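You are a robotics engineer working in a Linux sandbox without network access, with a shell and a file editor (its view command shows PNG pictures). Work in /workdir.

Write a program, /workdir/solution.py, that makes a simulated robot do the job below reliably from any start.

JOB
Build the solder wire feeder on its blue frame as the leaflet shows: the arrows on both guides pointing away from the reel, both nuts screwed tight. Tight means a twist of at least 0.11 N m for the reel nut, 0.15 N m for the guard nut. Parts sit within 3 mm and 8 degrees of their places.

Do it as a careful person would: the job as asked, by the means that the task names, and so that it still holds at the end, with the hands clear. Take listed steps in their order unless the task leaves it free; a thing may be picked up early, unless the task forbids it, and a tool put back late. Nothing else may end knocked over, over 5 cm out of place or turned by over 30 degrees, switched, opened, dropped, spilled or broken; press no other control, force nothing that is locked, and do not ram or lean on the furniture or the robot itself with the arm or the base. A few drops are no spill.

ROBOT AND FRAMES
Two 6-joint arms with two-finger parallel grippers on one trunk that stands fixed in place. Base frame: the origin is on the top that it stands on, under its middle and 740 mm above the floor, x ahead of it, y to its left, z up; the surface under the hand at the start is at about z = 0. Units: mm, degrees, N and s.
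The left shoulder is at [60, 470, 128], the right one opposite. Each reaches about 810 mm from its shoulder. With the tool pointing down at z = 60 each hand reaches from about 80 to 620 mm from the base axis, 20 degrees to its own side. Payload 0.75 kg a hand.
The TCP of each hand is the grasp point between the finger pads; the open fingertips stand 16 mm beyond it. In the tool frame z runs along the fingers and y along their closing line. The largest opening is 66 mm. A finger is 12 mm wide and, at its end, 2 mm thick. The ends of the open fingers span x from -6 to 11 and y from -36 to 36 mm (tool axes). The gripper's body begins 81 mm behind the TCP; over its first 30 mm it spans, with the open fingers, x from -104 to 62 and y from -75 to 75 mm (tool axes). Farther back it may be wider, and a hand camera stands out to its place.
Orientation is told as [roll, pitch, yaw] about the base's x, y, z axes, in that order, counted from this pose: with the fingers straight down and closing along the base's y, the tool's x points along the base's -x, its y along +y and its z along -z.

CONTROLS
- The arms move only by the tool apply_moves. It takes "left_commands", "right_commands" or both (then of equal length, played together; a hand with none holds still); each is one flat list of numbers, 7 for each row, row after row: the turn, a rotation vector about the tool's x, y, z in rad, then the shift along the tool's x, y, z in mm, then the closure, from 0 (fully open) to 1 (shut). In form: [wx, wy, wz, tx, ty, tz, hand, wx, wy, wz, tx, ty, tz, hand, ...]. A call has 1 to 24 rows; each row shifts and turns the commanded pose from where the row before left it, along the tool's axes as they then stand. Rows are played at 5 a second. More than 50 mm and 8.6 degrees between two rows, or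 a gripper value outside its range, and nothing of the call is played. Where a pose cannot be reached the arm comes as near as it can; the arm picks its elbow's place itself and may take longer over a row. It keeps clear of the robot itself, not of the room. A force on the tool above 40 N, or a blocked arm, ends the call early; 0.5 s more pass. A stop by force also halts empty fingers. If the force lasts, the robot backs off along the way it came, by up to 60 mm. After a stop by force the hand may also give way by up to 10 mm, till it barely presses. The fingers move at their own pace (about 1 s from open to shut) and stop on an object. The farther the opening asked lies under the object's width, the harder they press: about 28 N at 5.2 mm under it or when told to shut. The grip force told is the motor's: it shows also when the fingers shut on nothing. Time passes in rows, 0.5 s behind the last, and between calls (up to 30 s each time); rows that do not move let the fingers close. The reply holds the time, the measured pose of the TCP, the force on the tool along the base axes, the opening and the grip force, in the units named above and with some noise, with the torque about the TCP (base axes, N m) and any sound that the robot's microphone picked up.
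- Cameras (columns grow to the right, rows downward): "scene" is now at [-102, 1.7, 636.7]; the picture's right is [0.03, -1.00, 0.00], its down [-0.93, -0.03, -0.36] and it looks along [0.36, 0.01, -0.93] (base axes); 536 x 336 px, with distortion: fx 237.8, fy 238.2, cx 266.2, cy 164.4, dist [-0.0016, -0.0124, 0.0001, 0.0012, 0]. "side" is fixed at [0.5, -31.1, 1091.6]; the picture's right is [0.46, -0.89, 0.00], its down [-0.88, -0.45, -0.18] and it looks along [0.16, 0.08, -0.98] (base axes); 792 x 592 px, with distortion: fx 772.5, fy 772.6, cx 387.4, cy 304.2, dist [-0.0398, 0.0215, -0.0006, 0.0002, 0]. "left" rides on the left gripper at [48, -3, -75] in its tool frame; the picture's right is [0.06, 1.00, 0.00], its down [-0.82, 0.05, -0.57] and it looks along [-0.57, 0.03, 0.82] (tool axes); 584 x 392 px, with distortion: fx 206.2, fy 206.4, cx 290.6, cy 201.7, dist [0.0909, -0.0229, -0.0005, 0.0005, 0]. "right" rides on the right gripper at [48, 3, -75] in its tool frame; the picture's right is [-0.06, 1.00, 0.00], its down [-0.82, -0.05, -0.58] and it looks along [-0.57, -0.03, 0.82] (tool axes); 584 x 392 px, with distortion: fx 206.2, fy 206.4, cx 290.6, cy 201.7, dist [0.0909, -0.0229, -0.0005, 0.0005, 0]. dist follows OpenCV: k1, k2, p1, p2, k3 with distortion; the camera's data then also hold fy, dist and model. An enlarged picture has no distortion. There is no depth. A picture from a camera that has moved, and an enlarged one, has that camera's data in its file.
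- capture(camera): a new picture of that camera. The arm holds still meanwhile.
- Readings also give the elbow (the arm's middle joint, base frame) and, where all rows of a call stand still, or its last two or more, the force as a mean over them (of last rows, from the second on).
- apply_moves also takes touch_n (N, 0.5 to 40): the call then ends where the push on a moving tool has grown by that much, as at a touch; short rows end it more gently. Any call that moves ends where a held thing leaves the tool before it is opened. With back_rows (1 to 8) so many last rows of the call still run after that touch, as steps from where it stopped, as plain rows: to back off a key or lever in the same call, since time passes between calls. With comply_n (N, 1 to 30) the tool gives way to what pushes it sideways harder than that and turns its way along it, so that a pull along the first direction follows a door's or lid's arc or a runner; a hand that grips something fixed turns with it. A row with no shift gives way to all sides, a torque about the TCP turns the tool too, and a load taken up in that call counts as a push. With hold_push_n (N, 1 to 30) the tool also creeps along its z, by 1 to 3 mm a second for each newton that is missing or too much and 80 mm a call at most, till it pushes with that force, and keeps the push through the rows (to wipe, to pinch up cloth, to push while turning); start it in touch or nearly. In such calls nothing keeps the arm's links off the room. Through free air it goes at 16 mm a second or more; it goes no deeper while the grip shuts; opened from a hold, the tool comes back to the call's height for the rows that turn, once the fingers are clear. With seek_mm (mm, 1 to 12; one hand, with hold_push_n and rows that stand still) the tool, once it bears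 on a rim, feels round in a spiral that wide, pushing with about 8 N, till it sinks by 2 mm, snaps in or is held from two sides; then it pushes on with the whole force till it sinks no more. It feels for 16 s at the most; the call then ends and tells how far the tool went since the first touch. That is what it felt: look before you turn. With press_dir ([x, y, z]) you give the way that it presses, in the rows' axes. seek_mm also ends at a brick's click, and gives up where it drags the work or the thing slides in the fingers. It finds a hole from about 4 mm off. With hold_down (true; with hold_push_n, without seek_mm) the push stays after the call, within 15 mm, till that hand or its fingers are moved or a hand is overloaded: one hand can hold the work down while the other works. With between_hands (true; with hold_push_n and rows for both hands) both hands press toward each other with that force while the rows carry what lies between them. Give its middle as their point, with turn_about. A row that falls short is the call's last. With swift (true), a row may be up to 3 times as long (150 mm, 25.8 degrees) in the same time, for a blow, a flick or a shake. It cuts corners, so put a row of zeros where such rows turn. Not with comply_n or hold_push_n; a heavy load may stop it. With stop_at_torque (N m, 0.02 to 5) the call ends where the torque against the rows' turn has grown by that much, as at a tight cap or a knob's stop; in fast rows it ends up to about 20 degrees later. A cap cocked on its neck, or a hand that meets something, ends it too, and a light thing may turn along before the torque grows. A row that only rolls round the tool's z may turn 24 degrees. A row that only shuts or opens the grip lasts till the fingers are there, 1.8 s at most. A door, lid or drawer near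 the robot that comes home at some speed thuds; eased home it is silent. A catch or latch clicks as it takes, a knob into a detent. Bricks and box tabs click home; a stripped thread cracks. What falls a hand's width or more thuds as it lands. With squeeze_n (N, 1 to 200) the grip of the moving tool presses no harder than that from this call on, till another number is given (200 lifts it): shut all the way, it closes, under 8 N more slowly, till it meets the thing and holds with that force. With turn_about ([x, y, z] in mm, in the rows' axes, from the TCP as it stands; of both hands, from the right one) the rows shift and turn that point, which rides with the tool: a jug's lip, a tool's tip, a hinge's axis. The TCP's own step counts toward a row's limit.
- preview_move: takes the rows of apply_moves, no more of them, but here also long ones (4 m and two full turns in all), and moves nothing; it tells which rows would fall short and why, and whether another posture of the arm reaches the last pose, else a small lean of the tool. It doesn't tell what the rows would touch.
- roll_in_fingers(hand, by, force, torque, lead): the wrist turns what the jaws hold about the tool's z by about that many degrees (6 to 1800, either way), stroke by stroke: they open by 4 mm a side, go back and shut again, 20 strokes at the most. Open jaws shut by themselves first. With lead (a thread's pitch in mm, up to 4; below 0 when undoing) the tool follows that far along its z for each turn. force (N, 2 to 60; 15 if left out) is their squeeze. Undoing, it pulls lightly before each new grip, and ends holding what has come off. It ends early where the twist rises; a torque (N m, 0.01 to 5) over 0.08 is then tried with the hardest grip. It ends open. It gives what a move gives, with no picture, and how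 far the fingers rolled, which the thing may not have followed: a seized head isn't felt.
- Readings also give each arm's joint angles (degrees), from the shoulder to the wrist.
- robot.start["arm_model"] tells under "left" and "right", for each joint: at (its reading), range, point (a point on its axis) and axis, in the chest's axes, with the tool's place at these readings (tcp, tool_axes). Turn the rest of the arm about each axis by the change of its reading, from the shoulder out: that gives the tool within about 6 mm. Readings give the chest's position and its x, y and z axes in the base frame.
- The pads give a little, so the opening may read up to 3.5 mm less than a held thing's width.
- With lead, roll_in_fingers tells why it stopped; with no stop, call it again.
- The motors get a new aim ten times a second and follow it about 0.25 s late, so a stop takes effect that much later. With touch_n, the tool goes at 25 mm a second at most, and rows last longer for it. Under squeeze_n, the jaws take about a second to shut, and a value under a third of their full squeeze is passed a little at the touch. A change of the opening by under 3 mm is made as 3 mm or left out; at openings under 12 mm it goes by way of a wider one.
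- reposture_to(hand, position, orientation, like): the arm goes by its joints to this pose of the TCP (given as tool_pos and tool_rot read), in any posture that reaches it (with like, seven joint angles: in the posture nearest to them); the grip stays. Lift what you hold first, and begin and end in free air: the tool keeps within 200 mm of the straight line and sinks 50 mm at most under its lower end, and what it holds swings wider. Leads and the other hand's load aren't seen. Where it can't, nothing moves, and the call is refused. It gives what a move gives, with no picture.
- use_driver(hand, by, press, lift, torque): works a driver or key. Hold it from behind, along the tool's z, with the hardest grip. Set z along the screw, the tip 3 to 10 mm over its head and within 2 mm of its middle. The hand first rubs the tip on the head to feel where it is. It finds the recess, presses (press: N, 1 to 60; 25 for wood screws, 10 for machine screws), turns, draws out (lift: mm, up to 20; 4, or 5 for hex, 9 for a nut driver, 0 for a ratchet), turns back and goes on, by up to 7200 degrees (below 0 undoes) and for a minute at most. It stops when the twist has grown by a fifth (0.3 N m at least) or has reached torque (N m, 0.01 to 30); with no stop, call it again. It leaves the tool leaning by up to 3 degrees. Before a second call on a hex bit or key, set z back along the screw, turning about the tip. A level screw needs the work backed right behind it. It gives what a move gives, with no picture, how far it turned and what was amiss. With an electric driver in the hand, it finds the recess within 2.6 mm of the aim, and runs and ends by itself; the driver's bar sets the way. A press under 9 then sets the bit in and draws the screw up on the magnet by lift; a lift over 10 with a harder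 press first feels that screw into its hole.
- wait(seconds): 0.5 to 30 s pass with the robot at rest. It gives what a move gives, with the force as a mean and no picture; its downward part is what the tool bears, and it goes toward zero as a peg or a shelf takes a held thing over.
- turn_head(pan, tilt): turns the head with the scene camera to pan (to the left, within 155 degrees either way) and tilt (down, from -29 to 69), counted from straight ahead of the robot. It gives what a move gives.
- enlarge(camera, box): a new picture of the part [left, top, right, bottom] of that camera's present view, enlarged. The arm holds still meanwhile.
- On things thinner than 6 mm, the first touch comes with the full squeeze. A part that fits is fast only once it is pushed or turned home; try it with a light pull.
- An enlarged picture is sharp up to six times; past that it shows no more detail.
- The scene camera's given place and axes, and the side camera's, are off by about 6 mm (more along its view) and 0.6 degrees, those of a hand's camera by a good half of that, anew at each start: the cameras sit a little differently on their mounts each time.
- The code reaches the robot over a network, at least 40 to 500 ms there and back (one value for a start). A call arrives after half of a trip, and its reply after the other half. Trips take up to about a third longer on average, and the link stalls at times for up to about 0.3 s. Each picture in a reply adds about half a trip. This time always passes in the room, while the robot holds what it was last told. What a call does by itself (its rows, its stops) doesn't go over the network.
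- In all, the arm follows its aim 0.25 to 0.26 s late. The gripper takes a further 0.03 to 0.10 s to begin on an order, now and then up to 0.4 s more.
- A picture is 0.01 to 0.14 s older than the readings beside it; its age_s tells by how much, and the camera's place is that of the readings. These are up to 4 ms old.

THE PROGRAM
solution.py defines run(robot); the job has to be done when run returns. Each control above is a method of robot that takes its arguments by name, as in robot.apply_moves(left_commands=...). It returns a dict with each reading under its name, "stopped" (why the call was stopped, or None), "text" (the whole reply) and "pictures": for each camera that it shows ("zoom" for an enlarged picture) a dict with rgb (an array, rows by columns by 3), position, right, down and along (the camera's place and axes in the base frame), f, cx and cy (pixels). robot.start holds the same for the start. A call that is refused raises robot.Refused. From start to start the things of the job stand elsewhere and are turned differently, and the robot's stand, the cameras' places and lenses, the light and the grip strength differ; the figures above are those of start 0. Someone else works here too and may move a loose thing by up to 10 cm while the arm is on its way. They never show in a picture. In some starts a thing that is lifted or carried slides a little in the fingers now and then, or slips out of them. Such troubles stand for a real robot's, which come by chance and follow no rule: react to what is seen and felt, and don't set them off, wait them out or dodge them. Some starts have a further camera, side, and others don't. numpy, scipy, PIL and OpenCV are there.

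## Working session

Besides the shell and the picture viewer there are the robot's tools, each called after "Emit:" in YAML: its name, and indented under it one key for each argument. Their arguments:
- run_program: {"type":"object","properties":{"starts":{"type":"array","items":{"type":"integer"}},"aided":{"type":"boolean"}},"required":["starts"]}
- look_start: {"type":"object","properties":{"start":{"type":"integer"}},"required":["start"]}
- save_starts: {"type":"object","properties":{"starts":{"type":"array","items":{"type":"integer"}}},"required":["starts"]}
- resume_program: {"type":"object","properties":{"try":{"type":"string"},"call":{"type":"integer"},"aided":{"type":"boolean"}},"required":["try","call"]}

Start 0 reads:
time_s: 0.0
left_tool_pos: [331.9, 120.3, 229.1]
left_tool_rot: [1.1, 0.8, -0.3]
left_contact_force: [-1.8, 0.2, 0.0]
left_torque: [0.01, -0.03, 0.01]
left_finger_gap: 66.0
left_finger_force: 0.1
left_joint angles: [52.1, 18.0, 0.0, 65.5, 0.0, 97.9, 51.8]
left_elbow: [151.9, 352.1, 394.9]
right_tool_pos: [327.7, -127.6, 229.2]
right_tool_rot: [-1.1, 0.7, 0.3]
right_contact_force: [0.5, -0.4, 0.2]
right_torque: [0.03, 0.03, 0.03]
right_finger_gap: 66.0
right_finger_force: 0.0
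right_joint angles: [52.0, 16.2, 0.0, 68.2, -0.1, 96.9, 51.6]
right_elbow: [146.9, -358.9, 400.0]
chest position: [-0.1, -0.0, 128.0]
chest axes: [[1.0, -0.0004, 0.0], [0.0004, 1.0, 0.0], [0.0, 0.0, 1.0]]
head pan, tilt: [1.6, 68.8]
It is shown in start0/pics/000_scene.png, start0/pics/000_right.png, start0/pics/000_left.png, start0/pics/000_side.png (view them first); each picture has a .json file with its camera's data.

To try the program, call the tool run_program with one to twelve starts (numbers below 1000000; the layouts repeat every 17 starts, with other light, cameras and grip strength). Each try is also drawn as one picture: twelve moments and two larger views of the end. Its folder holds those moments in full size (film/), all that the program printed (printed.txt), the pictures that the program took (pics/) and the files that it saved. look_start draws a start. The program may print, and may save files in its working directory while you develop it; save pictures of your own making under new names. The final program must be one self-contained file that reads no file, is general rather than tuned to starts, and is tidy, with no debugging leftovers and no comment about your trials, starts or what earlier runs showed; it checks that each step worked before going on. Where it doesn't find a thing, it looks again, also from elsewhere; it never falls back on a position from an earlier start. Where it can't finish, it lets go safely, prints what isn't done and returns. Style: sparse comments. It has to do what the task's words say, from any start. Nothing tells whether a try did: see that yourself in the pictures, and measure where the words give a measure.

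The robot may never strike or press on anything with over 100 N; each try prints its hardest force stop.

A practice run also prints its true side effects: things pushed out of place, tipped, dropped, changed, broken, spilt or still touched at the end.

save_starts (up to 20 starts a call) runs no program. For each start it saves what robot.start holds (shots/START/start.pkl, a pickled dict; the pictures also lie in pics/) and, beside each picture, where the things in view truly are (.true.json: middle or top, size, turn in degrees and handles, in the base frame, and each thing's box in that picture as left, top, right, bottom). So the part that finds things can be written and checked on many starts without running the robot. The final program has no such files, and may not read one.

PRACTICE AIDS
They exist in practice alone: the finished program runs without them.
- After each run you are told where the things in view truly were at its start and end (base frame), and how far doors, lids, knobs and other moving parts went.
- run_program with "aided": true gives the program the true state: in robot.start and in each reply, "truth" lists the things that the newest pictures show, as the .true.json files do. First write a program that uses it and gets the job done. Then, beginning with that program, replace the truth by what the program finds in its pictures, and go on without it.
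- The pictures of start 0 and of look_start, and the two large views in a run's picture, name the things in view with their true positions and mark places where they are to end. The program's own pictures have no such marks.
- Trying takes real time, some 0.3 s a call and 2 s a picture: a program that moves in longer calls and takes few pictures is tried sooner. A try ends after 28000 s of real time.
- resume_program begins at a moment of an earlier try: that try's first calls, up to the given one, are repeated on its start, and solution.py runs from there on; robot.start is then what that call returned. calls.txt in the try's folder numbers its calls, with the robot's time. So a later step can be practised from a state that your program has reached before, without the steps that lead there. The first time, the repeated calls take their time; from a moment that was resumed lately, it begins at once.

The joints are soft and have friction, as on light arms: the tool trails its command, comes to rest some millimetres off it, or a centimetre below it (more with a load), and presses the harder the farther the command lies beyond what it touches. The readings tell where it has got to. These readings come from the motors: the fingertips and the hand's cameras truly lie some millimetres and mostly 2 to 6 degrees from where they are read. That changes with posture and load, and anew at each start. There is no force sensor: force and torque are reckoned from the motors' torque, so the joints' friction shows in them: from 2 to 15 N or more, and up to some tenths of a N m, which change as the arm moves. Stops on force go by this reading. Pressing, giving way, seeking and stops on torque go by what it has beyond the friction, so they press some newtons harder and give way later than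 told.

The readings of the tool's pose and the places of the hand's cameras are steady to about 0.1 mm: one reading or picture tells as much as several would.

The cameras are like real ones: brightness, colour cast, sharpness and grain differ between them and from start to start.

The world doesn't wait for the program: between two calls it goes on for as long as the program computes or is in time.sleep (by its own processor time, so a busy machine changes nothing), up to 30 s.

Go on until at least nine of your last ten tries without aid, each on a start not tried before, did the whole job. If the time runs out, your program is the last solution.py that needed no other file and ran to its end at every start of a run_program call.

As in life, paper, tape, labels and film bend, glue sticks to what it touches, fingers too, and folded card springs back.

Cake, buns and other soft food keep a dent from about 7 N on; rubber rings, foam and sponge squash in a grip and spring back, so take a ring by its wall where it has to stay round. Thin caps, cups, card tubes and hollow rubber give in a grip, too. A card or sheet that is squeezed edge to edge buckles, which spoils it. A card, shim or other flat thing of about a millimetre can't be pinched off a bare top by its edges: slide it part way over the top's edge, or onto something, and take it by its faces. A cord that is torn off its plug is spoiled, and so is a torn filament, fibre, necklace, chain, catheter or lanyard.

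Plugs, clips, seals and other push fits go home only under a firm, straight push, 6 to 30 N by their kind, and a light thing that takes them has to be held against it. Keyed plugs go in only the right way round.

```bash
cd /workdir; ls -laR . | head -50; cat start0/pics/*.json; nproc; free -g; python3 -c "import cv2, scipy, numpy; print(cv2.__version__, scipy.__version__, numpy.__version__)"
```

```text
.:
total 16
drwxr-xr-x  4 agent agent 4096 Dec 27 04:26 .
drwxr-xr-x 22 root  root  4096 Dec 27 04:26 ..
drwxr-xr-x  2 agent agent 4096 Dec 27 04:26 pics
drwxr-xr-x  3 agent agent 4096 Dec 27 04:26 start0

./pics:
total 8
drwxr-xr-x 2 agent agent 4096 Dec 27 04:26 .
drwxr-xr-x 4 agent agent 4096 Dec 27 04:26 ..

./start0:
total 12
drwxr-xr-x 3 agent agent 4096 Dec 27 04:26 .
drwxr-xr-x 4 agent agent 4096 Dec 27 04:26 ..
drwxr-xr-x 2 agent agent 4096 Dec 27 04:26 pics

./start0/pics:
total 1440
drwxr-xr-x 2 agent agent   4096 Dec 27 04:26 .
drwxr-xr-x 3 agent agent   4096 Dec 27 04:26 ..
-rw-r--r-- 1 agent agent    273 Jan  1  1970 000_left.json
-rw-r--r-- 1 agent agent 260823 Jan  1  1970 000_left.png
-rw-r--r-- 1 agent agent    277 Jan  1  1970 000_right.json
-rw-r--r-- 1 agent agent 329652 Jan  1  1970 000_right.png
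-rw-r--r-- 1 agent agent    272 Jan  1  1970 000_scene.json
-rw-r--r-- 1 agent agent 266473 Jan  1  1970 000_scene.png
-rw-r--r-- 1 agent agent    273 Jan  1  1970 000_side.json
-rw-r--r-- 1 agent agent 583333 Jan  1  1970 000_side.png
{"position": [284.1, 117.2, 304.1], "right": [-0.0557, 0.9982, 0.021], "down": [0.8254, 0.0342, 0.5636], "along": [0.5619, 0.0486, -0.8258], "f": 206.2, "cx": 290.6, "cy": 201.7, "fy": 206.4, "dist": [0.0909, -0.0229, -0.0005, 0.0005, 0], "model": "radial", "age_s": 0.032}{"position": [280.6, -122.8, 305.5], "right": [0.0531, 0.9984, -0.0188], "down": [0.8239, -0.0331, 0.5657], "along": [0.5641, -0.0455, -0.8244], "f": 206.2, "cx": 290.6, "cy": 201.7, "fy": 206.4, "dist": [0.0909, -0.0229, -0.0005, 0.0005, 0], "model": "radial", "age_s": 0.031}{"position": [-102.0, 1.7, 636.7], "right": [0.0282, -0.9996, 0.0], "down": [-0.9317, -0.0263, -0.3624], "along": [0.3622, 0.0102, -0.932], "f": 237.8, "cx": 266.2, "cy": 164.4, "fy": 238.2, "dist": [-0.0016, -0.0124, 0.0001, 0.0012, 0], "model": "radial", "age_s": 0.032}{"position": [0.5, -31.1, 1091.6], "right": [0.4555, -0.8903, 0.0], "down": [-0.8761, -0.4482, -0.1773], "along": [0.1579, 0.0808, -0.9841], "f": 772.5, "cx": 387.4, "cy": 304.2, "fy": 772.6, "dist": [-0.0398, 0.0215, -0.0006, 0.0002, 0], "model": "radial", "age_s": 0.084}2
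               total        used        free      shared  buff/cache   available
Mem:               3           0           3           0           0           3
Swap:              0           0           0
4.12.0 1.16.1 2.3.5
```

View /workdir/start0/pics/000_scene.png

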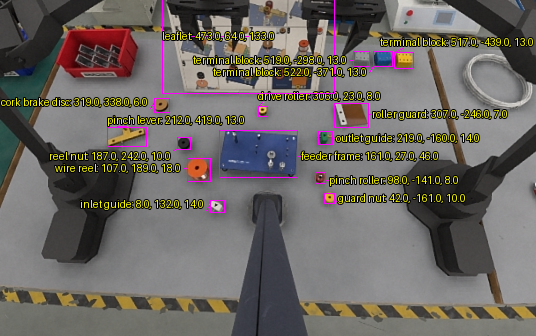

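View /workdir/start0/pics/000_side.png

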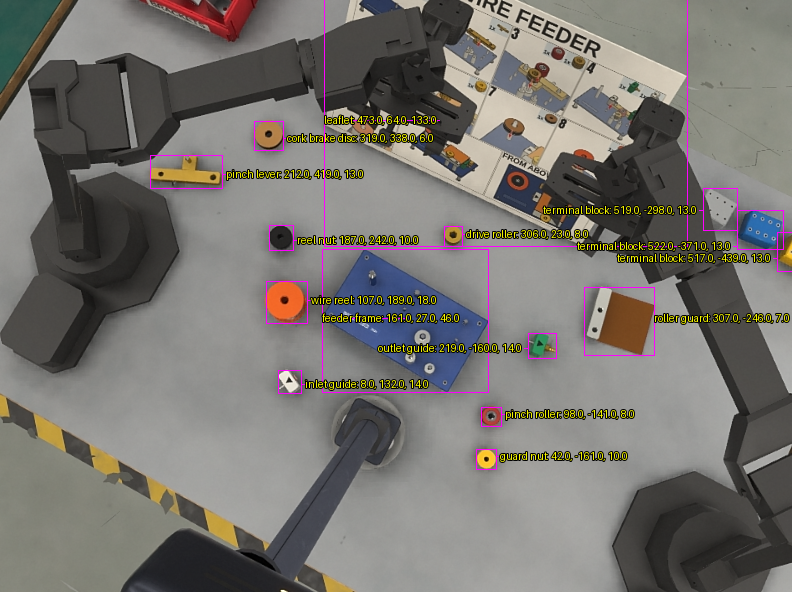

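View /workdir/start0/pics/000_left.png

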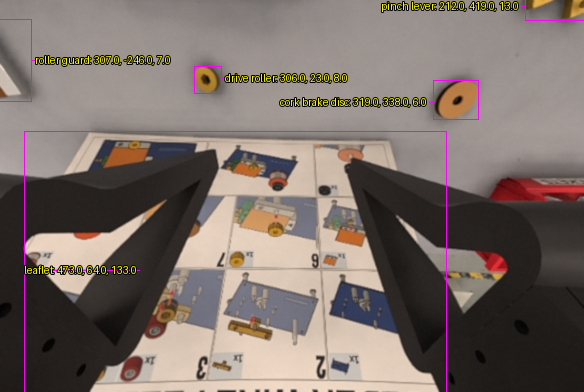

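View /workdir/start0/pics/000_right.png

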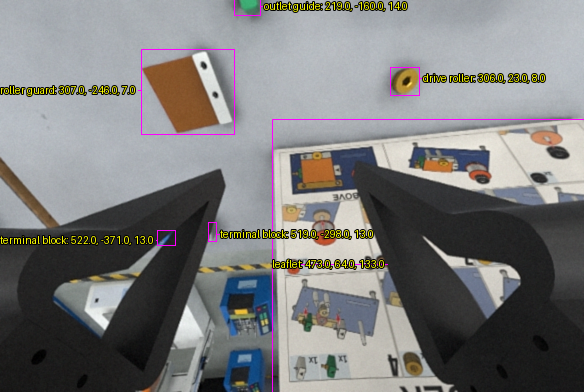

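Emit:
save_starts:
  starts: [0,1,2,3,4,5,6,7,8,9,10,11,12,13,14,15,16]

```text
shots/0: start.pkl, pics/000_scene.true.json, pics/000_right.true.json, pics/000_left.true.json, pics/000_side.true.json
shots/1: start.pkl, pics/000_scene.true.json, pics/000_right.true.json, pics/000_left.true.json, pics/000_side.true.json
shots/2: start.pkl, pics/000_scene.true.json, pics/000_right.true.json, pics/000_left.true.json, pics/000_side.true.json
shots/3: start.pkl, pics/000_scene.true.json, pics/000_right.true.json, pics/000_left.true.json, pics/000_side.true.json
shots/4: start.pkl, pics/000_scene.true.json, pics/000_right.true.json, pics/000_left.true.json, pics/000_side.true.json
shots/5: start.pkl, pics/000_scene.true.json, pics/000_right.true.json, pics/000_left.true.json, pics/000_side.true.json
shots/6: start.pkl, pics/000_scene.true.json, pics/000_right.true.json, pics/000_left.true.json, pics/000_side.true.json
shots/7: start.pkl, pics/000_scene.true.json, pics/000_right.true.json, pics/000_left.true.json, pics/000_side.true.json
shots/8: start.pkl, pics/000_scene.true.json, pics/000_right.true.json, pics/000_left.true.json, pics/000_side.true.json
shots/9: start.pkl, pics/000_scene.true.json, pics/000_right.true.json, pics/000_left.true.json, pics/000_side.true.json
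shots/10: start.pkl, pics/000_scene.true.json, pics/000_right.true.json, pics/000_left.true.json, pics/000_side.true.json
shots/11: start.pkl, pics/000_scene.true.json, pics/000_right.true.json, pics/000_left.true.json, pics/000_side.true.json
shots/12: start.pkl, pics/000_scene.true.json, pics/000_right.true.json, pics/000_left.true.json, pics/000_side.true.json
shots/13: start.pkl, pics/000_scene.true.json, pics/000_right.true.json, pics/000_left.true.json, pics/000_side.true.json
shots/14: start.pkl, pics/000_scene.true.json, pics/000_right.true.json, pics/000_left.true.json, pics/000_side.true.json
shots/15: start.pkl, pics/000_scene.true.json, pics/000_right.true.json, pics/000_left.true.json, pics/000_side.true.json
shots/16: start.pkl, pics/000_scene.true.json, pics/000_right.true.json, pics/000_left.true.json, pics/000_side.true.json
```

```bash
cd /workdir; ls -R shots/0 shots/1; cat shots/0/pics/000_scene.true.json; python3 -c "
import pickle
s=pickle.load(open('shots/0/start.pkl','rb'))
for k,v in s.items():
    if k=='pictures':
        for c,p in v.items(): print(c,{a:(b if a!='rgb' else b.shape) for a,b in p.items()})
    else: print(k,':',v)
"
```

```text
shots/0:
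pics
start.pkl

shots/0/pics:
000_left.json
000_left.png
000_left.true.json
000_right.json
000_right.png
000_right.true.json
000_scene.json
000_scene.png
000_scene.true.json
000_side.json
000_side.png
000_side.true.json

shots/1:
pics
start.pkl

shots/1/pics:
000_left.json
000_left.png
000_left.true.json
000_right.json
000_right.png
000_right.true.json
000_scene.json
000_scene.png
000_scene.true.json
000_side.json
000_side.png
000_side.true.json
{"time_s": 0.0, "things": [{"name": "feeder frame", "centre": [161.0, 27.0, 46.0], "size": [204.0, 116.0, 91.0], "yaw": -93.0, "tilt": 0, "foot_top_z": [0.0, 91.0], "box": [219, 130, 297, 177]}, {"name": "cork brake disc", "centre": [319.0, 338.0, 6.0], "size": [42.0, 42.0, 11.0], "yaw": 90.0, "tilt": 0, "foot_top_z": [0.0, 11.0], "box": [154, 98, 169, 112]}, {"name": "wire reel", "centre": [107.0, 189.0, 18.0], "size": [54.0, 54.0, 36.0], "yaw": 138.0, "tilt": 0, "foot_top_z": [0.0, 36.0], "box": [187, 158, 210, 181]}, {"name": "pinch lever", "centre": [212.0, 419.0, 13.0], "size": [104.0, 49.0, 26.0], "yaw": 114.0, "tilt": 0, "foot_top_z": [0.0, 26.0], "box": [107, 127, 146, 146]}, {"name": "drive roller", "centre": [306.0, 23.0, 8.0], "size": [26.0, 26.0, 16.0], "yaw": -45.0, "tilt": 0, "foot_top_z": [0.0, 16.0], "box": [258, 106, 267, 116]}, {"name": "pinch roller", "centre": [98.0, -141.0, 8.0], "size": [26.0, 26.0, 16.0], "yaw": 74.0, "tilt": 0, "foot_top_z": [0.0, 16.0], "box": [315, 172, 325, 183]}, {"name": "inlet guide", "centre": [8.0, 132.0, 14.0], "size": [28.0, 30.0, 28.0], "yaw": 153.0, "tilt": 0, "foot_top_z": [0.0, 28.0], "box": [210, 200, 224, 212]}, {"name": "outlet guide", "centre": [219.0, -160.0, 14.0], "size": [41.0, 30.0, 28.0], "yaw": -83.0, "tilt": 0, "foot_top_z": [0.0, 28.0], "box": [318, 131, 332, 144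]}, {"name": "roller guard", "centre": [307.0, -246.0, 7.0], "size": [76.0, 85.0, 14.0], "yaw": -171.0, "tilt": 0, "foot_top_z": [0.0, 14.0], "box": [334, 103, 368, 127]}, {"name": "reel nut", "centre": [187.0, 242.0, 10.0], "size": [34.0, 34.0, 20.0], "yaw": 171.0, "tilt": 0, "foot_top_z": [0.0, 20.0], "box": [177, 137, 190, 149]}, {"name": "guard nut", "centre": [42.0, -161.0, 10.0], "size": [26.0, 26.0, 19.0], "yaw": -105.0, "tilt": 0, "foot_top_z": [0.0, 19.0], "box": [324, 193, 334, 203]}, {"name": "leaflet", "centre": [473.0, 64.0, 133.0], "size": [420.0, 193.0, 265.0], "yaw": -89.0, "tilt": 0, "foot_top_z": [0.0, 265.0], "box": [162, -18, 334, 93]}, {"name": "terminal block", "centre": [519.0, -298.0, 13.0], "size": [48.0, 40.0, 26.0], "yaw": -95.0, "tilt": 0, "foot_top_z": [0.0, 26.0], "box": [353, 51, 369, 66]}, {"name": "terminal block", "centre": [522.0, -371.0, 13.0], "size": [48.0, 40.0, 26.0], "yaw": -85.0, "tilt": 0, "foot_top_z": [0.0, 26.0], "box": [373, 51, 392, 66]}, {"name": "terminal block", "centre": [517.0, -439.0, 13.0], "size": [48.0, 40.0, 26.0], "yaw": -91.0, "tilt": 0, "foot_top_z": [0.0, 26.0], "box": [394, 52, 413, 68]}]}stopped : None
text : time_s: 0.0
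left_tool_pos: [331.9, 120.3, 229.1]
left_tool_rot: [1.1, 0.8, -0.3]
left_contact_force: [-1.8, 0.2, 0.0]
left_torque: [0.01, -0.03, 0.01]
left_finger_gap: 66.0
left_finger_force: 0.1
left_joint angles: [52.1, 18.0, 0.0, 65.5, 0.0, 97.9, 51.8]
left_elbow: [151.9, 352.1, 394.9]
right_tool_pos: [327.7, -127.6, 229.2]
right_tool_rot: [-1.1, 0.7, 0.3]
right_contact_force: [0.5, -0.4, 0.2]
right_torque: [0.03, 0.03, 0.03]
right_finger_gap: 66.0
right_finger_force: 0.0
right_joint angles: [52.0, 16.2, 0.0, 68.2, -0.1, 96.9, 51.6]
right_elbow: [146.9, -358.9, 400.0]
chest position: [-0.1, -0.0, 128.0]
chest axes: [[1.0, -0.0004, 0.0], [0.0004, 1.0, 0.0], [0.0, 0.0, 1.0]]
head pan, tilt: [1.6, 68.8]
time_s : 0.0
left_tool_pos : [331.9, 120.3, 229.1]
left_tool_rot : [1.1, 0.8, -0.3]
left_contact_force : [-1.8, 0.2, 0.0]
left_torque : [0.01, -0.03, 0.01]
left_finger_gap : 66.0
left_finger_force : 0.1
left_joint angles : [52.1, 18.0, 0.0, 65.5, 0.0, 97.9, 51.8]
left_elbow : [151.9, 352.1, 394.9]
right_tool_pos : [327.7, -127.6, 229.2]
right_tool_rot : [-1.1, 0.7, 0.3]
right_contact_force : [0.5, -0.4, 0.2]
right_torque : [0.03, 0.03, 0.03]
right_finger_gap : 66.0
right_finger_force : 0.0
right_joint angles : [52.0, 16.2, 0.0, 68.2, -0.1, 96.9, 51.6]
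right_elbow : [146.9, -358.9, 400.0]
chest position : [-0.1, -0.0, 128.0]
chest axes : [[1.0, -0.0004, 0.0], [0.0004, 1.0, 0.0], [0.0, 0.0, 1.0]]
head pan, tilt : [1.6, 68.8]
scene {'position': array([-102. ,    1.7,  636.7]), 'right': array([ 0.0282, -0.9996,  0.    ]), 'down': array([-0.9317, -0.0263, -0.3624]), 'along': array([ 0.3622,  0.0102, -0.932 ]), 'f': 237.8, 'cx': 266.2, 'cy': 164.4, 'fy': 238.2, 'dist': array([-0.0016, -0.0124,  0.0001,  0.0012,  0.    ]), 'model': 'radial', 'age_s': 0.032, 'rgb': (336, 536, 3)}
right {'position': array([ 280.6, -122.8,  305.5]), 'right': array([ 0.0531,  0.9984, -0.0188]), 'down': array([ 0.8239, -0.0331,  0.5657]), 'along': array([ 0.5641, -0.0455, -0.8244]), 'f': 206.2, 'cx': 290.6, 'cy': 201.7, 'fy': 206.4, 'dist': array([ 0.0909, -0.0229, -0.0005,  0.0005,  0.    ]), 'model': 'radial', 'age_s': 0.031, 'rgb': (392, 584, 3)}
left {'position': array([284.1, 117.2, 304.1]), 'right': array([-0.0557,  0.9982,  0.021 ]), 'down': array([0.8254, 0.0342, 0.5636]), 'along': array([ 0.5619,  0.0486, -0.8258]), 'f': 206.2, 'cx': 290.6, 'cy': 201.7, 'fy': 206.4, 'dist': array([ 0.0909, -0.0229, -0.0005,  0.0005,  0.    ]), 'model': 'radial', 'age_s': 0.032, 'rgb': (392, 584, 3)}
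side {'position': array([ 5.0000e-01, -3.1100e+01,  1.0916e+03]), 'right': array([ 0.4555, -0.8903,  0.    ]), 'down': array([-0.8761, -0.4482, -0.1773]), 'along': array([ 0.1579,  0.0808, -0.9841]), 'f': 772.5, 'cx': 387.4, 'cy': 304.2, 'fy': 772.6, 'dist': array([-0.0398,  0.0215, -0.0006,  0.0002,  0.    ]), 'model': 'radial', 'age_s': 0.084, 'rgb': (592, 792, 3)}
arm_model : {'left': {'at': [52.14, 18.05, 0.0, 65.5, -0.01, 97.85, 51.84], 'range': [[-175.0, 175.0], [-104.0, 70.0], [0.0, 0.0], [2.0, 178.0], [-175.0, 175.0], [-105.0, 126.0], [-175.0, 175.0]], 'point': [[60.0, 470.0, -48.0], [60.0, 470.0, 0.0], [60.0, 470.0, 0.0], [151.8, 351.9, 266.8], [273.8, 195.0, 289.3], [334.7, 116.6, 300.5], [333.2, 118.6, 195.8]], 'axis': [[0.0, 0.0, -1.0], [0.7895, 0.6137, 0.0], [0.0, 0.0, 0.0], [0.7895, 0.6137, 0.0], [-0.6098, 0.7845, -0.1124], [0.7895, 0.6137, 0.0001], [0.0149, -0.0194, 0.9997]], 'slides': [False, False, False, False, False, False, False], 'tcp': [331.8, 120.4, 100.9], 'tool_axes': [[-0.9999, 0.0044, 0.0142], [0.0046, 0.9998, 0.0193], [-0.0141, 0.0194, -0.9997]]}, 'right': {'at': [52.01, 16.18, 0.0, 68.2, -0.1, 96.91, 51.61], 'range': [[-175.0, 175.0], [-104.0, 70.0], [0.0, 0.0], [2.0, 178.0], [-175.0, 175.0], [-105.0, 126.0], [-175.0, 175.0]], 'point': [[60.0, -470.0, -48.0], [60.0, -470.0, 0.0], [60.0, -470.0, 0.0], [146.7, -359.0, 271.6], [269.2, -202.2, 291.1], [330.4, -123.7, 300.9], [329.1, -125.7, 196.2]], 'axis': [[0.0, 0.0, 1.0], [-0.7882, 0.6155, 0.0], [0.0, 0.0, 0.0], [-0.7882, 0.6155, 0.0], [0.6125, 0.7844, 0.0979], [-0.788, 0.6156, -0.0018], [-0.0125, -0.0189, -0.9997]], 'slides': [False, False, False, False, False, False, False], 'tcp': [328.0, -127.5, 101.2], 'tool_axes': [[-0.9999, -0.0059, 0.0118], [-0.0061, 0.9998, -0.0188], [-0.0117, -0.0189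, -0.9998]]}}
```

```bash
cd /workdir; python3 -c "
import pickle,json,glob
import numpy as np
from PIL import Image
ims=[]
for i in range(17):
    s=pickle.load(open(f'shots/{i}/start.pkl','rb'))
    print(i,list(s['pictures']), s['left_tool_pos'], s['right_tool_pos'], s['chest position'], s['head pan, tilt'], s['pictures']['scene']['position'], s['pictures']['scene']['f'],s['pictures']['scene']['rgb'].shape, s['pictures']['left']['f'],s['pictures']['left']['rgb'].shape)
    t=json.load(open(f'shots/{i}/pics/000_scene.true.json'))
    print('   ', '; '.join(f\"{x['name']} {x['centre'][0]:.0f},{x['centre'][1]:.0f},{x['centre'][2]:.0f} y{x['yaw']:.0f}\" for x in t['things']))
    ims.append(s['pictures']['scene']['rgb'])
W=Image.new('RGB',(536*3,336*6))
for i,im in enumerate(ims): W.paste(Image.fromarray(im),((i%3)*536,(i//3)*336))
W.save('/tmp/all.png')
"
```

```text
0 ['scene', 'right', 'left', 'side'] [331.9, 120.3, 229.1] [327.7, -127.6, 229.2] [-0.1, -0.0, 128.0] [1.6, 68.8] [-102.     1.7  636.7] 237.8 (336, 536, 3) 206.2 (392, 584, 3)
    feeder frame 161,27,46 y-93; cork brake disc 319,338,6 y90; wire reel 107,189,18 y138; pinch lever 212,419,13 y114; drive roller 306,23,8 y-45; pinch roller 98,-141,8 y74; inlet guide 8,132,14 y153; outlet guide 219,-160,14 y-83; roller guard 307,-246,7 y-171; reel nut 187,242,10 y171; guard nut 42,-161,10 y-105; leaflet 473,64,133 y-89; terminal block 519,-298,13 y-95; terminal block 522,-371,13 y-85; terminal block 517,-439,13 y-91
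1 ['scene', 'right', 'left', 'side'] [321.6, 146.5, 230.3] [333.0, -113.5, 229.8] [-0.2, 0.1, 127.9] [3.4, 61.7] [-92.6   4.  644.5] 225.3 (336, 536, 3) 206.2 (392, 584, 3)
    feeder frame 251,66,46 y-7; cork brake disc 178,256,6 y2; wire reel 95,289,18 y-152; pinch lever 304,341,13 y-168; drive roller 292,209,8 y-40; pinch roller 303,-337,8 y40; inlet guide 206,-168,14 y-127; outlet guide 88,-63,14 y166; roller guard 385,-95,7 y-33; reel nut 208,429,10 y-85; guard nut 319,-256,10 y140; leaflet 562,85,133 y-88; terminal block 619,-298,13 y-95; terminal block 622,-371,13 y-85
2 ['scene', 'right', 'left', 'side'] [395.0, 468.1, 224.5] [400.8, -339.7, 231.4] [0.2, 0.1, 127.9] [10.0, 66.8] [-100.1   10.5  638.7] 287.3 (336, 536, 3) 206.2 (392, 584, 3)
    feeder frame 246,39,46 y3; cork brake disc 211,292,6 y-97; wire reel 162,162,18 y-127; pinch lever 202,444,13 y118; drive roller 219,-186,8 y-143; pinch roller 125,-58,8 y104; inlet guide 69,-257,14 y-42; outlet guide 296,276,14 y-27; roller guard 325,-99,7 y-66; reel nut 358,252,10 y75; guard nut 40,-196,10 y24; corner bracket 518,504,22 y-92; corner bracket 517,558,22 y-89; spare bracket bin 540,560,35 y-88; corner bracket 563,510,22 y-85; terminal block 569,-298,13 y-95
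3 ['scene', 'right', 'left', 'side'] [396.1, 471.4, 288.7] [278.7, -388.6, 296.1] [0.1, 0.0, 128.0] [4.0, 61.0] [-91.8   4.8 645.2] 229.3 (336, 536, 3) 206.2 (392, 584, 3)
    feeder frame 310,-77,46 y-149; cork brake disc 201,192,6 y56; wire reel 290,222,18 y39; pinch lever 397,289,13 y-126; drive roller 133,-342,8 y-80; pinch roller 381,-221,8 y172; inlet guide 302,-343,14 y-89; outlet guide 114,-239,14 y56; roller guard 422,-360,7 y173; reel nut 88,335,10 y153; guard nut 246,-226,10 y-122; corner bracket 567,458,22 y-89; corner bracket 567,510,22 y-93; corner bracket 568,405,22 y-92; spare bracket bin 590,460,35 y-88; corner bracket 610,462,22 y-85
4 ['scene', 'right', 'left', 'side'] [351.9, 270.2, 254.6] [344.3, -69.8, 228.1] [-0.0, 0.0, 128.1] [1.7, 56.5] [-86.2   2.2 650.9] 281.7 (336, 536, 3) 206.2 (392, 584, 3)
    feeder frame 223,63,46 y-88; cork brake disc 292,291,6 y-116; wire reel 201,222,18 y-24; pinch lever 373,377,13 y170; drive roller 356,-42,8 y-6; pinch roller 194,-189,8 y84; inlet guide 269,202,14 y-170; outlet guide 228,-116,14 y-12; roller guard 309,-196,7 y-80; reel nut 410,177,10 y13; guard nut 329,24,10 y139; leaflet 557,106,133 y-93; corner bracket 568,505,22 y-92; terminal block 619,-298,13 y-95; corner bracket 613,510,22 y-85; corner bracket 567,558,22 y-89
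5 ['scene', 'right', 'left', 'side'] [322.6, 144.4, 230.6] [337.8, -97.9, 229.5] [-0.1, -0.1, 128.1] [26.9, 68.8] [-108.3   26.3  636.7] 225.2 (336, 536, 3) 206.2 (392, 584, 3)
    feeder frame 181,89,46 y57; cork brake disc 365,52,6 y-67; wire reel 326,262,18 y31; pinch lever 128,334,13 y172; drive roller 285,-227,8 y145; pinch roller 313,-76,8 y-6; inlet guide 325,160,14 y-65; outlet guide 422,-241,14 y12; roller guard 181,-194,7 y118; reel nut 307,409,10 y88; guard nut 397,-103,10 y36; leaflet 563,29,133 y-93; terminal block 619,-298,13 y-95
6 ['scene', 'right', 'left', 'side'] [324.2, 139.0, 231.1] [324.4, -136.8, 230.3] [0.0, 0.1, 128.2] [5.4, 63.8] [-95.6   6.1 642. ] 228.0 (336, 536, 3) 206.2 (392, 584, 3)
    feeder frame 240,59,46 y90; cork brake disc 235,348,6 y-158; wire reel 209,253,18 y100; pinch lever 378,394,13 y57; drive roller 51,-223,8 y-89; pinch roller 299,-227,8 y170; inlet guide 352,121,14 y109; outlet guide 215,-155,14 y175; roller guard 421,-269,7 y-119; reel nut 141,59,10 y-21; guard nut 346,-158,10 y161; leaflet 575,78,133 y-88; terminal block 619,-348,13 y-95
7 ['scene', 'right', 'left', 'side'] [394.8, 469.3, 201.8] [295.3, -297.0, 321.6] [0.0, -0.0, 128.0] [-1.3, 65.4] [-97.4  -1.3 640.3] 228.1 (336, 536, 3) 206.2 (392, 584, 3)
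    feeder frame 280,-31,46 y85; cork brake disc 78,299,6 y142; wire reel 91,51,18 y3; pinch lever 377,320,13 y59; drive roller 120,-172,8 y111; pinch roller 139,-71,8 y-16; inlet guide 265,129,14 y104; outlet guide 292,-238,14 y-33; roller guard 362,-356,7 y-172; reel nut 178,185,10 y32; guard nut 197,-250,10 y84; corner bracket 517,458,22 y-89; corner bracket 517,510,22 y-93; corner bracket 518,404,22 y-92; spare bracket bin 540,460,35 y-88; corner bracket 560,462,22 y-85
8 ['scene', 'right', 'left', 'side'] [340.9, 89.1, 229.8] [282.3, -213.3, 306.6] [-0.0, -0.1, 128.0] [25.7, 68.8] [-107.7   25.3  636.7] 249.3 (336, 536, 3) 206.2 (392, 584, 3)
    feeder frame 223,86,46 y71; cork brake disc 18,296,6 y-83; wire reel 369,234,18 y-103; pinch lever 214,529,13 y154; drive roller 299,-161,8 y89; pinch roller 387,-47,8 y26; inlet guide 324,-262,14 y-140; outlet guide 103,-122,14 y120; roller guard 434,-196,7 y-20; reel nut 254,300,10 y-56; guard nut 44,-243,10 y46; leaflet 569,137,133 y-94
9 ['scene', 'right', 'left', 'side'] [348.4, 55.1, 228.9] [279.1, -218.8, 308.0] [0.0, -0.0, 128.0] [-10.5, 62.0] [-94.1 -12.2 644.1] 237.2 (336, 536, 3) 206.2 (392, 584, 3)
    feeder frame 172,-13,46 y2; cork brake disc 375,-6,6 y-163; wire reel 298,190,18 y-75; pinch lever 191,131,13 y105; drive roller 278,-330,8 y-47; pinch roller 343,-173,8 y86; inlet guide 408,87,14 y149; outlet guide 58,-189,14 y92; roller guard 257,-178,7 y-177; reel nut 207,316,10 y-159; guard nut 226,-376,10 y-109; leaflet 555,-39,133 y-91
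10 ['scene', 'right', 'left', 'side'] [311.4, 166.7, 230.7] [346.8, -53.8, 229.0] [0.2, -0.1, 128.2] [7.1, 59.9] [-90.8   8.7 646.6] 231.0 (336, 536, 3) 206.2 (392, 584, 3)
    feeder frame 193,83,46 y166; cork brake disc 378,88,6 y17; wire reel 389,278,18 y125; pinch lever 206,428,13 y102; drive roller 374,192,8 y4; pinch roller 328,-86,8 y175; inlet guide 262,-93,14 y-75; outlet guide 197,-43,14 y-127; roller guard 323,-228,7 y-137; reel nut 224,243,10 y-100; guard nut 404,1,10 y-153; leaflet 565,135,133 y-86; terminal block 619,-298,13 y-95
11 ['scene', 'right', 'left', 'side'] [394.7, 468.3, 202.0] [298.7, -293.6, 341.5] [0.0, 0.3, 128.1] [13.8, 68.8] [-103.6   13.8  636.8] 250.9 (336, 536, 3) 206.2 (392, 584, 3)
    feeder frame 199,65,46 y-99; cork brake disc 367,302,6 y164; wire reel 133,247,18 y125; pinch lever 265,389,13 y47; drive roller 258,-158,8 y148; pinch roller 250,-287,8 y77; inlet guide 31,-235,14 y45; outlet guide 205,-199,14 y97; roller guard 391,-287,7 y119; reel nut 340,214,10 y-158; guard nut 41,-162,10 y-81; corner bracket 567,458,22 y-89; corner bracket 567,510,22 y-93; corner bracket 568,404,22 y-92; spare bracket bin 590,460,35 y-88; corner bracket 610,462,22 y-85
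12 ['scene', 'right', 'left', 'side'] [348.3, 54.5, 227.7] [286.0, -208.1, 315.6] [0.0, -0.1, 128.0] [5.7, 67.2] [-100.2    6.   638.3] 287.6 (336, 536, 3) 206.2 (392, 584, 3)
    feeder frame 233,133,46 y-92; cork brake disc 305,318,6 y70; wire reel 267,-52,18 y-93; pinch lever 84,118,13 y62; drive roller 133,-113,8 y52; pinch roller 326,199,8 y-3; inlet guide 347,-177,14 y-66; outlet guide 394,-100,14 y117; roller guard 388,-258,7 y-104; reel nut 207,422,10 y173; guard nut 221,-224,10 y-21; leaflet 554,87,133 y-85
13 ['scene', 'right', 'left', 'side'] [347.0, 62.6, 228.9] [289.0, -203.9, 311.6] [-0.3, -0.1, 128.1] [1.3, 65.6] [-97.7   1.5 640. ] 233.6 (336, 536, 3) 206.2 (392, 584, 3)
    feeder frame 200,79,46 y-1; cork brake disc 194,342,6 y149; wire reel 288,339,18 y-62; pinch lever 358,499,13 y138; drive roller 203,-195,8 y-44; pinch roller 189,-126,8 y109; inlet guide 56,-299,14 y-133; outlet guide 55,-98,14 y48; roller guard 287,-83,7 y-118; reel nut 241,184,10 y-88; guard nut 197,-273,10 y6; leaflet 508,198,133 y-92; terminal block 569,-298,13 y-95; terminal block 572,-371,13 y-85
14 ['scene', 'right', 'left', 'side'] [394.9, 469.2, 202.2] [368.2, -426.4, 318.6] [-0.0, 0.1, 128.1] [-5.3, 60.3] [-91.1  -6.3 646. ] 250.0 (336, 536, 3) 206.2 (392, 584, 3)
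    feeder frame 181,-33,46 y-171; cork brake disc 312,277,6 y151; wire reel 376,65,18 y56; pinch lever 59,274,13 y-82; drive roller 246,-166,8 y-87; pinch roller 266,-282,8 y-89; inlet guide 296,171,14 y-145; outlet guide 216,-242,14 y113; roller guard 79,-310,7 y-137; reel nut 378,200,10 y169; guard nut 278,-382,10 y109; corner bracket 567,458,22 y-89; corner bracket 567,510,22 y-93; corner bracket 568,404,22 y-92; spare bracket bin 590,460,35 y-88; corner bracket 610,462,22 y-85
15 ['scene', 'right', 'left', 'side'] [288.3, 1.2, 229.0] [341.2, -421.4, 268.1] [-0.0, -0.0, 127.9] [1.0, 68.8] [-102.     1.1  636.7] 253.7 (336, 536, 3) 206.2 (392, 584, 3)
    feeder frame 203,-74,46 y-175; cork brake disc 228,262,6 y-124; wire reel 344,62,18 y45; pinch lever 83,134,13 y87; drive roller 203,135,8 y55; pinch roller 319,-333,8 y-165; inlet guide 180,-254,14 y166; outlet guide 363,-193,14 y179; roller guard 274,-415,7 y74; reel nut 134,224,10 y92; guard nut 265,-232,10 y90; leaflet 528,-40,133 y-89; terminal block 569,-398,13 y-95; terminal block 572,-471,13 y-85; terminal block 567,-539,13 y-91
16 ['scene', 'right', 'left', 'side'] [320.7, 149.8, 283.0] [339.0, -93.9, 230.1] [0.0, 0.1, 127.9] [7.4, 67.8] [-101.1    7.7  637.7] 239.7 (336, 536, 3) 206.2 (392, 584, 3)
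    feeder frame 174,138,46 y-159; cork brake disc 144,2,6 y144; wire reel 246,354,18 y72; pinch lever 300,467,13 y-38; drive roller 302,12,8 y22; pinch roller 380,173,8 y-14; inlet guide 207,-113,14 y-179; outlet guide 363,-43,14 y-143; roller guard 387,-169,7 y170; reel nut 254,270,10 y-112; guard nut 152,-218,10 y85; leaflet 579,28,133 y-92; terminal block 619,-298,13 y-95; terminal block 622,-371,13 y-85
```

View /tmp/all.png

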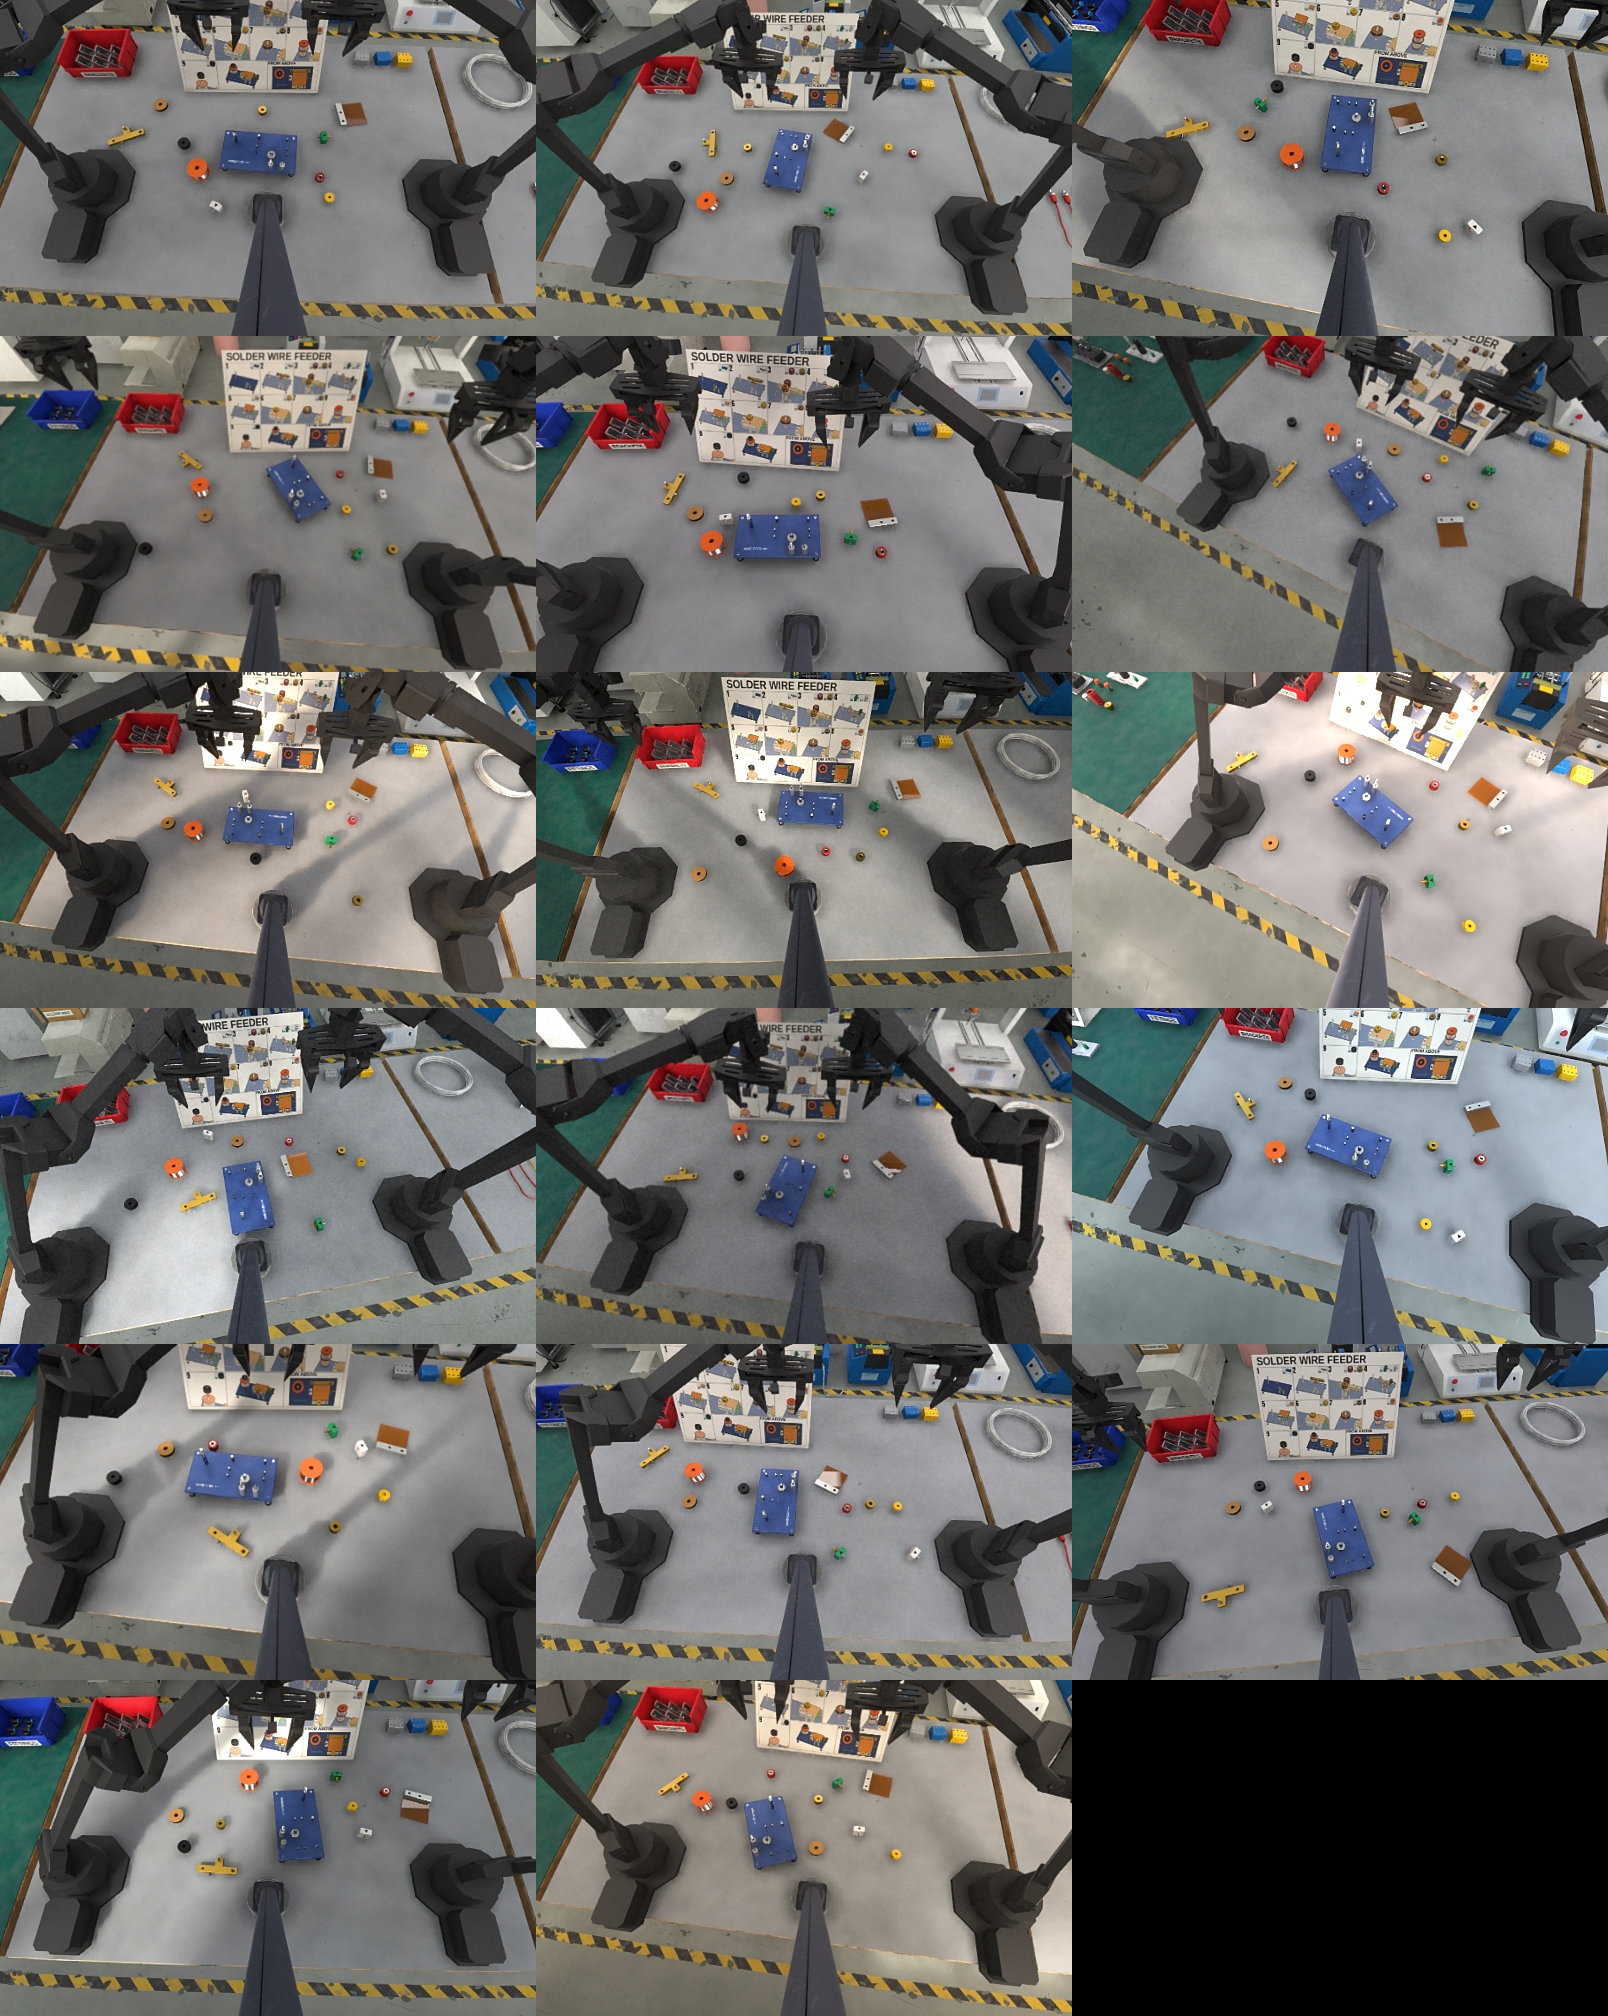

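```bash
cd /workdir; cat > solution.py <<'EOF'
import numpy as np, json, pickle
def proj(p, X):
    d=np.array(X,float)-p['position']
    z=d@p['along']
    return p['cx']+p['f']*(d@p['right'])/z, p['cy']+p['f']*(d@p['down'])/z
def run(robot):
    print(robot.start.get('truth'))
    print([a for a in dir(robot) if not a.startswith('_')])
    r=robot.enlarge(camera='scene', box=[180,0,345,120]); print(r['text']); print({k:(v if k!='rgb' else v.shape) for k,v in r['pictures']['zoom'].items()})
    for b in ([185,15,265,65],[260,15,340,65],[185,55,265,115],[260,55,340,115]):
        r=robot.enlarge(camera='scene', box=b)
    for t in robot.start['truth'][:11]:
        for cam in ('scene','side'):
            u,v=proj(robot.start['pictures'][cam],t['centre'])
            s=max(t['size'])*0.75*robot.start['pictures'][cam]['f']/np.linalg.norm(np.array(t['centre'])-robot.start['pictures'][cam]['position'])
            try:
                r=robot.enlarge(camera=cam, box=[int(u-s),int(v-s),int(u+s)+1,int(v+s)+1])
                print(t['name'],cam,{k:(v if k!='rgb' else v.shape) for k,v in r['pictures']['zoom'].items()})
            except robot.Refused as e: print('refused',e)
EOF
```

```text
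(no output)
```

Emit:
run_program:
  starts: [7]
  aided: true

```text
start 7: the program ran to its end; ended at 9 s after 27 calls; force stops 0; side effects: none; picture: runs/002_start7/film.png
truly, at the start (base frame, mm): feeder frame middle [280.0, -31.0, 46.0], turned 85.0 degrees; cork brake disc middle [78.0, 299.0, 6.0], turned 142.0 degrees; wire reel middle [91.0, 51.0, 18.0], turned 3.0 degrees; pinch lever middle [377.0, 320.0, 13.0], turned 59.0 degrees; drive roller middle [120.0, -172.0, 8.0], turned 111.0 degrees; pinch roller middle [139.0, -71.0, 8.0], turned -16.0 degrees; inlet guide middle [265.0, 129.0, 14.0], turned 104.0 degrees; outlet guide middle [292.0, -238.0, 14.0], turned -33.0 degrees; roller guard middle [362.0, -356.0, 7.0], turned -172.0 degrees; reel nut middle [178.0, 185.0, 10.0], turned 32.0 degrees; guard nut middle [197.0, -250.0, 10.0], turned 84.0 degrees; corner bracket middle [517.0, 458.0, 22.0], turned -89.0 degrees; corner bracket middle [517.0, 510.0, 22.0], turned -93.0 degrees; corner bracket middle [518.0, 404.0, 22.0], turned -92.0 degrees; spare bracket bin middle [540.0, 460.0, 35.0], turned -88.0 degrees; corner bracket middle [560.0, 462.0, 22.0], turned -85.0 degrees
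truly, at the end (base frame, mm): feeder frame middle [280.0, -31.0, 46.0], turned 85.0 degrees; cork brake disc middle [78.0, 299.0, 6.0], turned 142.0 degrees; wire reel middle [91.0, 51.0, 18.0], turned 3.0 degrees; pinch lever middle [377.0, 320.0, 13.0], turned 59.0 degrees; drive roller middle [120.0, -172.0, 8.0], turned 111.0 degrees; pinch roller middle [139.0, -71.0, 8.0], turned -16.0 degrees; inlet guide middle [265.0, 129.0, 14.0], turned 104.0 degrees; outlet guide middle [292.0, -238.0, 14.0], turned -33.0 degrees; roller guard middle [362.0, -356.0, 7.0], turned -172.0 degrees; reel nut middle [178.0, 185.0, 10.0], turned 32.0 degrees; guard nut middle [197.0, -250.0, 10.0], turned 84.0 degrees; corner bracket middle [517.0, 458.0, 22.0], turned -89.0 degrees; corner bracket middle [517.0, 510.0, 22.0], turned -93.0 degrees; corner bracket middle [518.0, 404.0, 22.0], turned -92.0 degrees; spare bracket bin middle [540.0, 460.0, 35.0], turned -88.0 degrees; corner bracket middle [560.0, 462.0, 22.0], turned -85.0 degrees
: 0.048, 'rgb': (332, 536, 3)}
inlet guide side {'position': array([ -87.2,   49.2, 1119. ]), 'right': array([ 0.0444, -0.999 ,  0.    ]), 'down': array([-0.9782, -0.0435, -0.2029]), 'along': array([ 0.2027,  0.009 , -0.9792]), 'f': 10712.0, 'cx': 995.0, 'cy': 1444.7, 'age_s': 0.097, 'rgb': (588, 792, 3)}
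outlet guide scene {'position': array([-97.4,  -1.4, 640.3]), 'right': array([-0.0221, -0.9998,  0.    ]), 'down': array([-0.9089,  0.0201, -0.4165]), 'along': array([ 0.4164, -0.0092, -0.9091]), 'f': 3266.2, 'cx': -745.4, 'cy': 600.3, 'age_s': 0.035, 'rgb': (332, 536, 3)}
outlet guide side {'position': array([ -87.2,   49.2, 1119. ]), 'right': array([ 0.0444, -0.999 ,  0.    ]), 'down': array([-0.9782, -0.0435, -0.2029]), 'along': array([ 0.2027,  0.009 , -0.9792]), 'f': 10712.0, 'cx': -2425.9, 'cy': 1538.6, 'age_s': 0.107, 'rgb': (588, 792, 3)}
roller guard scene {'position': array([-97.4,  -1.4, 640.3]), 'right': array([-0.0221, -0.9998,  0.    ]), 'down': array([-0.9089,  0.0201, -0.4165]), 'along': array([ 0.4164, -0.0092, -0.9091]), 'f': 2160.8, 'cx': -701.0, 'cy': 619.6, 'age_s': 0.051, 'rgb': (332, 536, 3)}
roller guard side {'position': array([ -87.2,   49.2, 1119. ]), 'right': array([ 0.0444, -0.999 ,  0.    ]), 'down': array([-0.9782, -0.0435, -0.2029]), 'along': array([ 0.2027,  0.009 , -0.9792]), 'f': 5689.9, 'cx': -1671.6, 'cy': 1245.0, 'age_s': 0.067, 'rgb': (588, 792, 3)}
reel nut scene {'position': array([-97.4,  -1.4, 640.3]), 'right': array([-0.0221, -0.9998,  0.    ]), 'down': array([-0.9089,  0.0201, -0.4165]), 'along': array([ 0.4164, -0.0092, -0.9091]), 'f': 3266.2, 'cx': 1181.0, 'cy': 92.4, 'age_s': 0.031, 'rgb': (332, 536, 3)}
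reel nut side {'position': array([ -87.2,   49.2, 1119. ]), 'right': array([ 0.0444, -0.999 ,  0.    ]), 'down': array([-0.9782, -0.0435, -0.2029]), 'along': array([ 0.2027,  0.009 , -0.9792]), 'f': 10712.0, 'cx': 1557.7, 'cy': 676.3, 'age_s': 0.087, 'rgb': (588, 792, 3)}
guard nut scene {'position': array([-97.4,  -1.4, 640.3]), 'right': array([-0.0221, -0.9998,  0.    ]), 'down': array([-0.9089,  0.0201, -0.4165]), 'along': array([ 0.4164, -0.0092, -0.9091]), 'f': 3266.2, 'cx': -866.6, 'cy': 207.3, 'age_s': 0.028, 'rgb': (332, 536, 3)}
guard nut side {'position': array([ -87.2,   49.2, 1119. ]), 'right': array([ 0.0444, -0.999 ,  0.    ]), 'down': array([-0.9782, -0.0435, -0.2029]), 'along': array([ 0.2027,  0.009 , -0.9792]), 'f': 10712.0, 'cx': -2539.6, 'cy': 669.9, 'age_s': 0.077, 'rgb': (588, 792, 3)}
```

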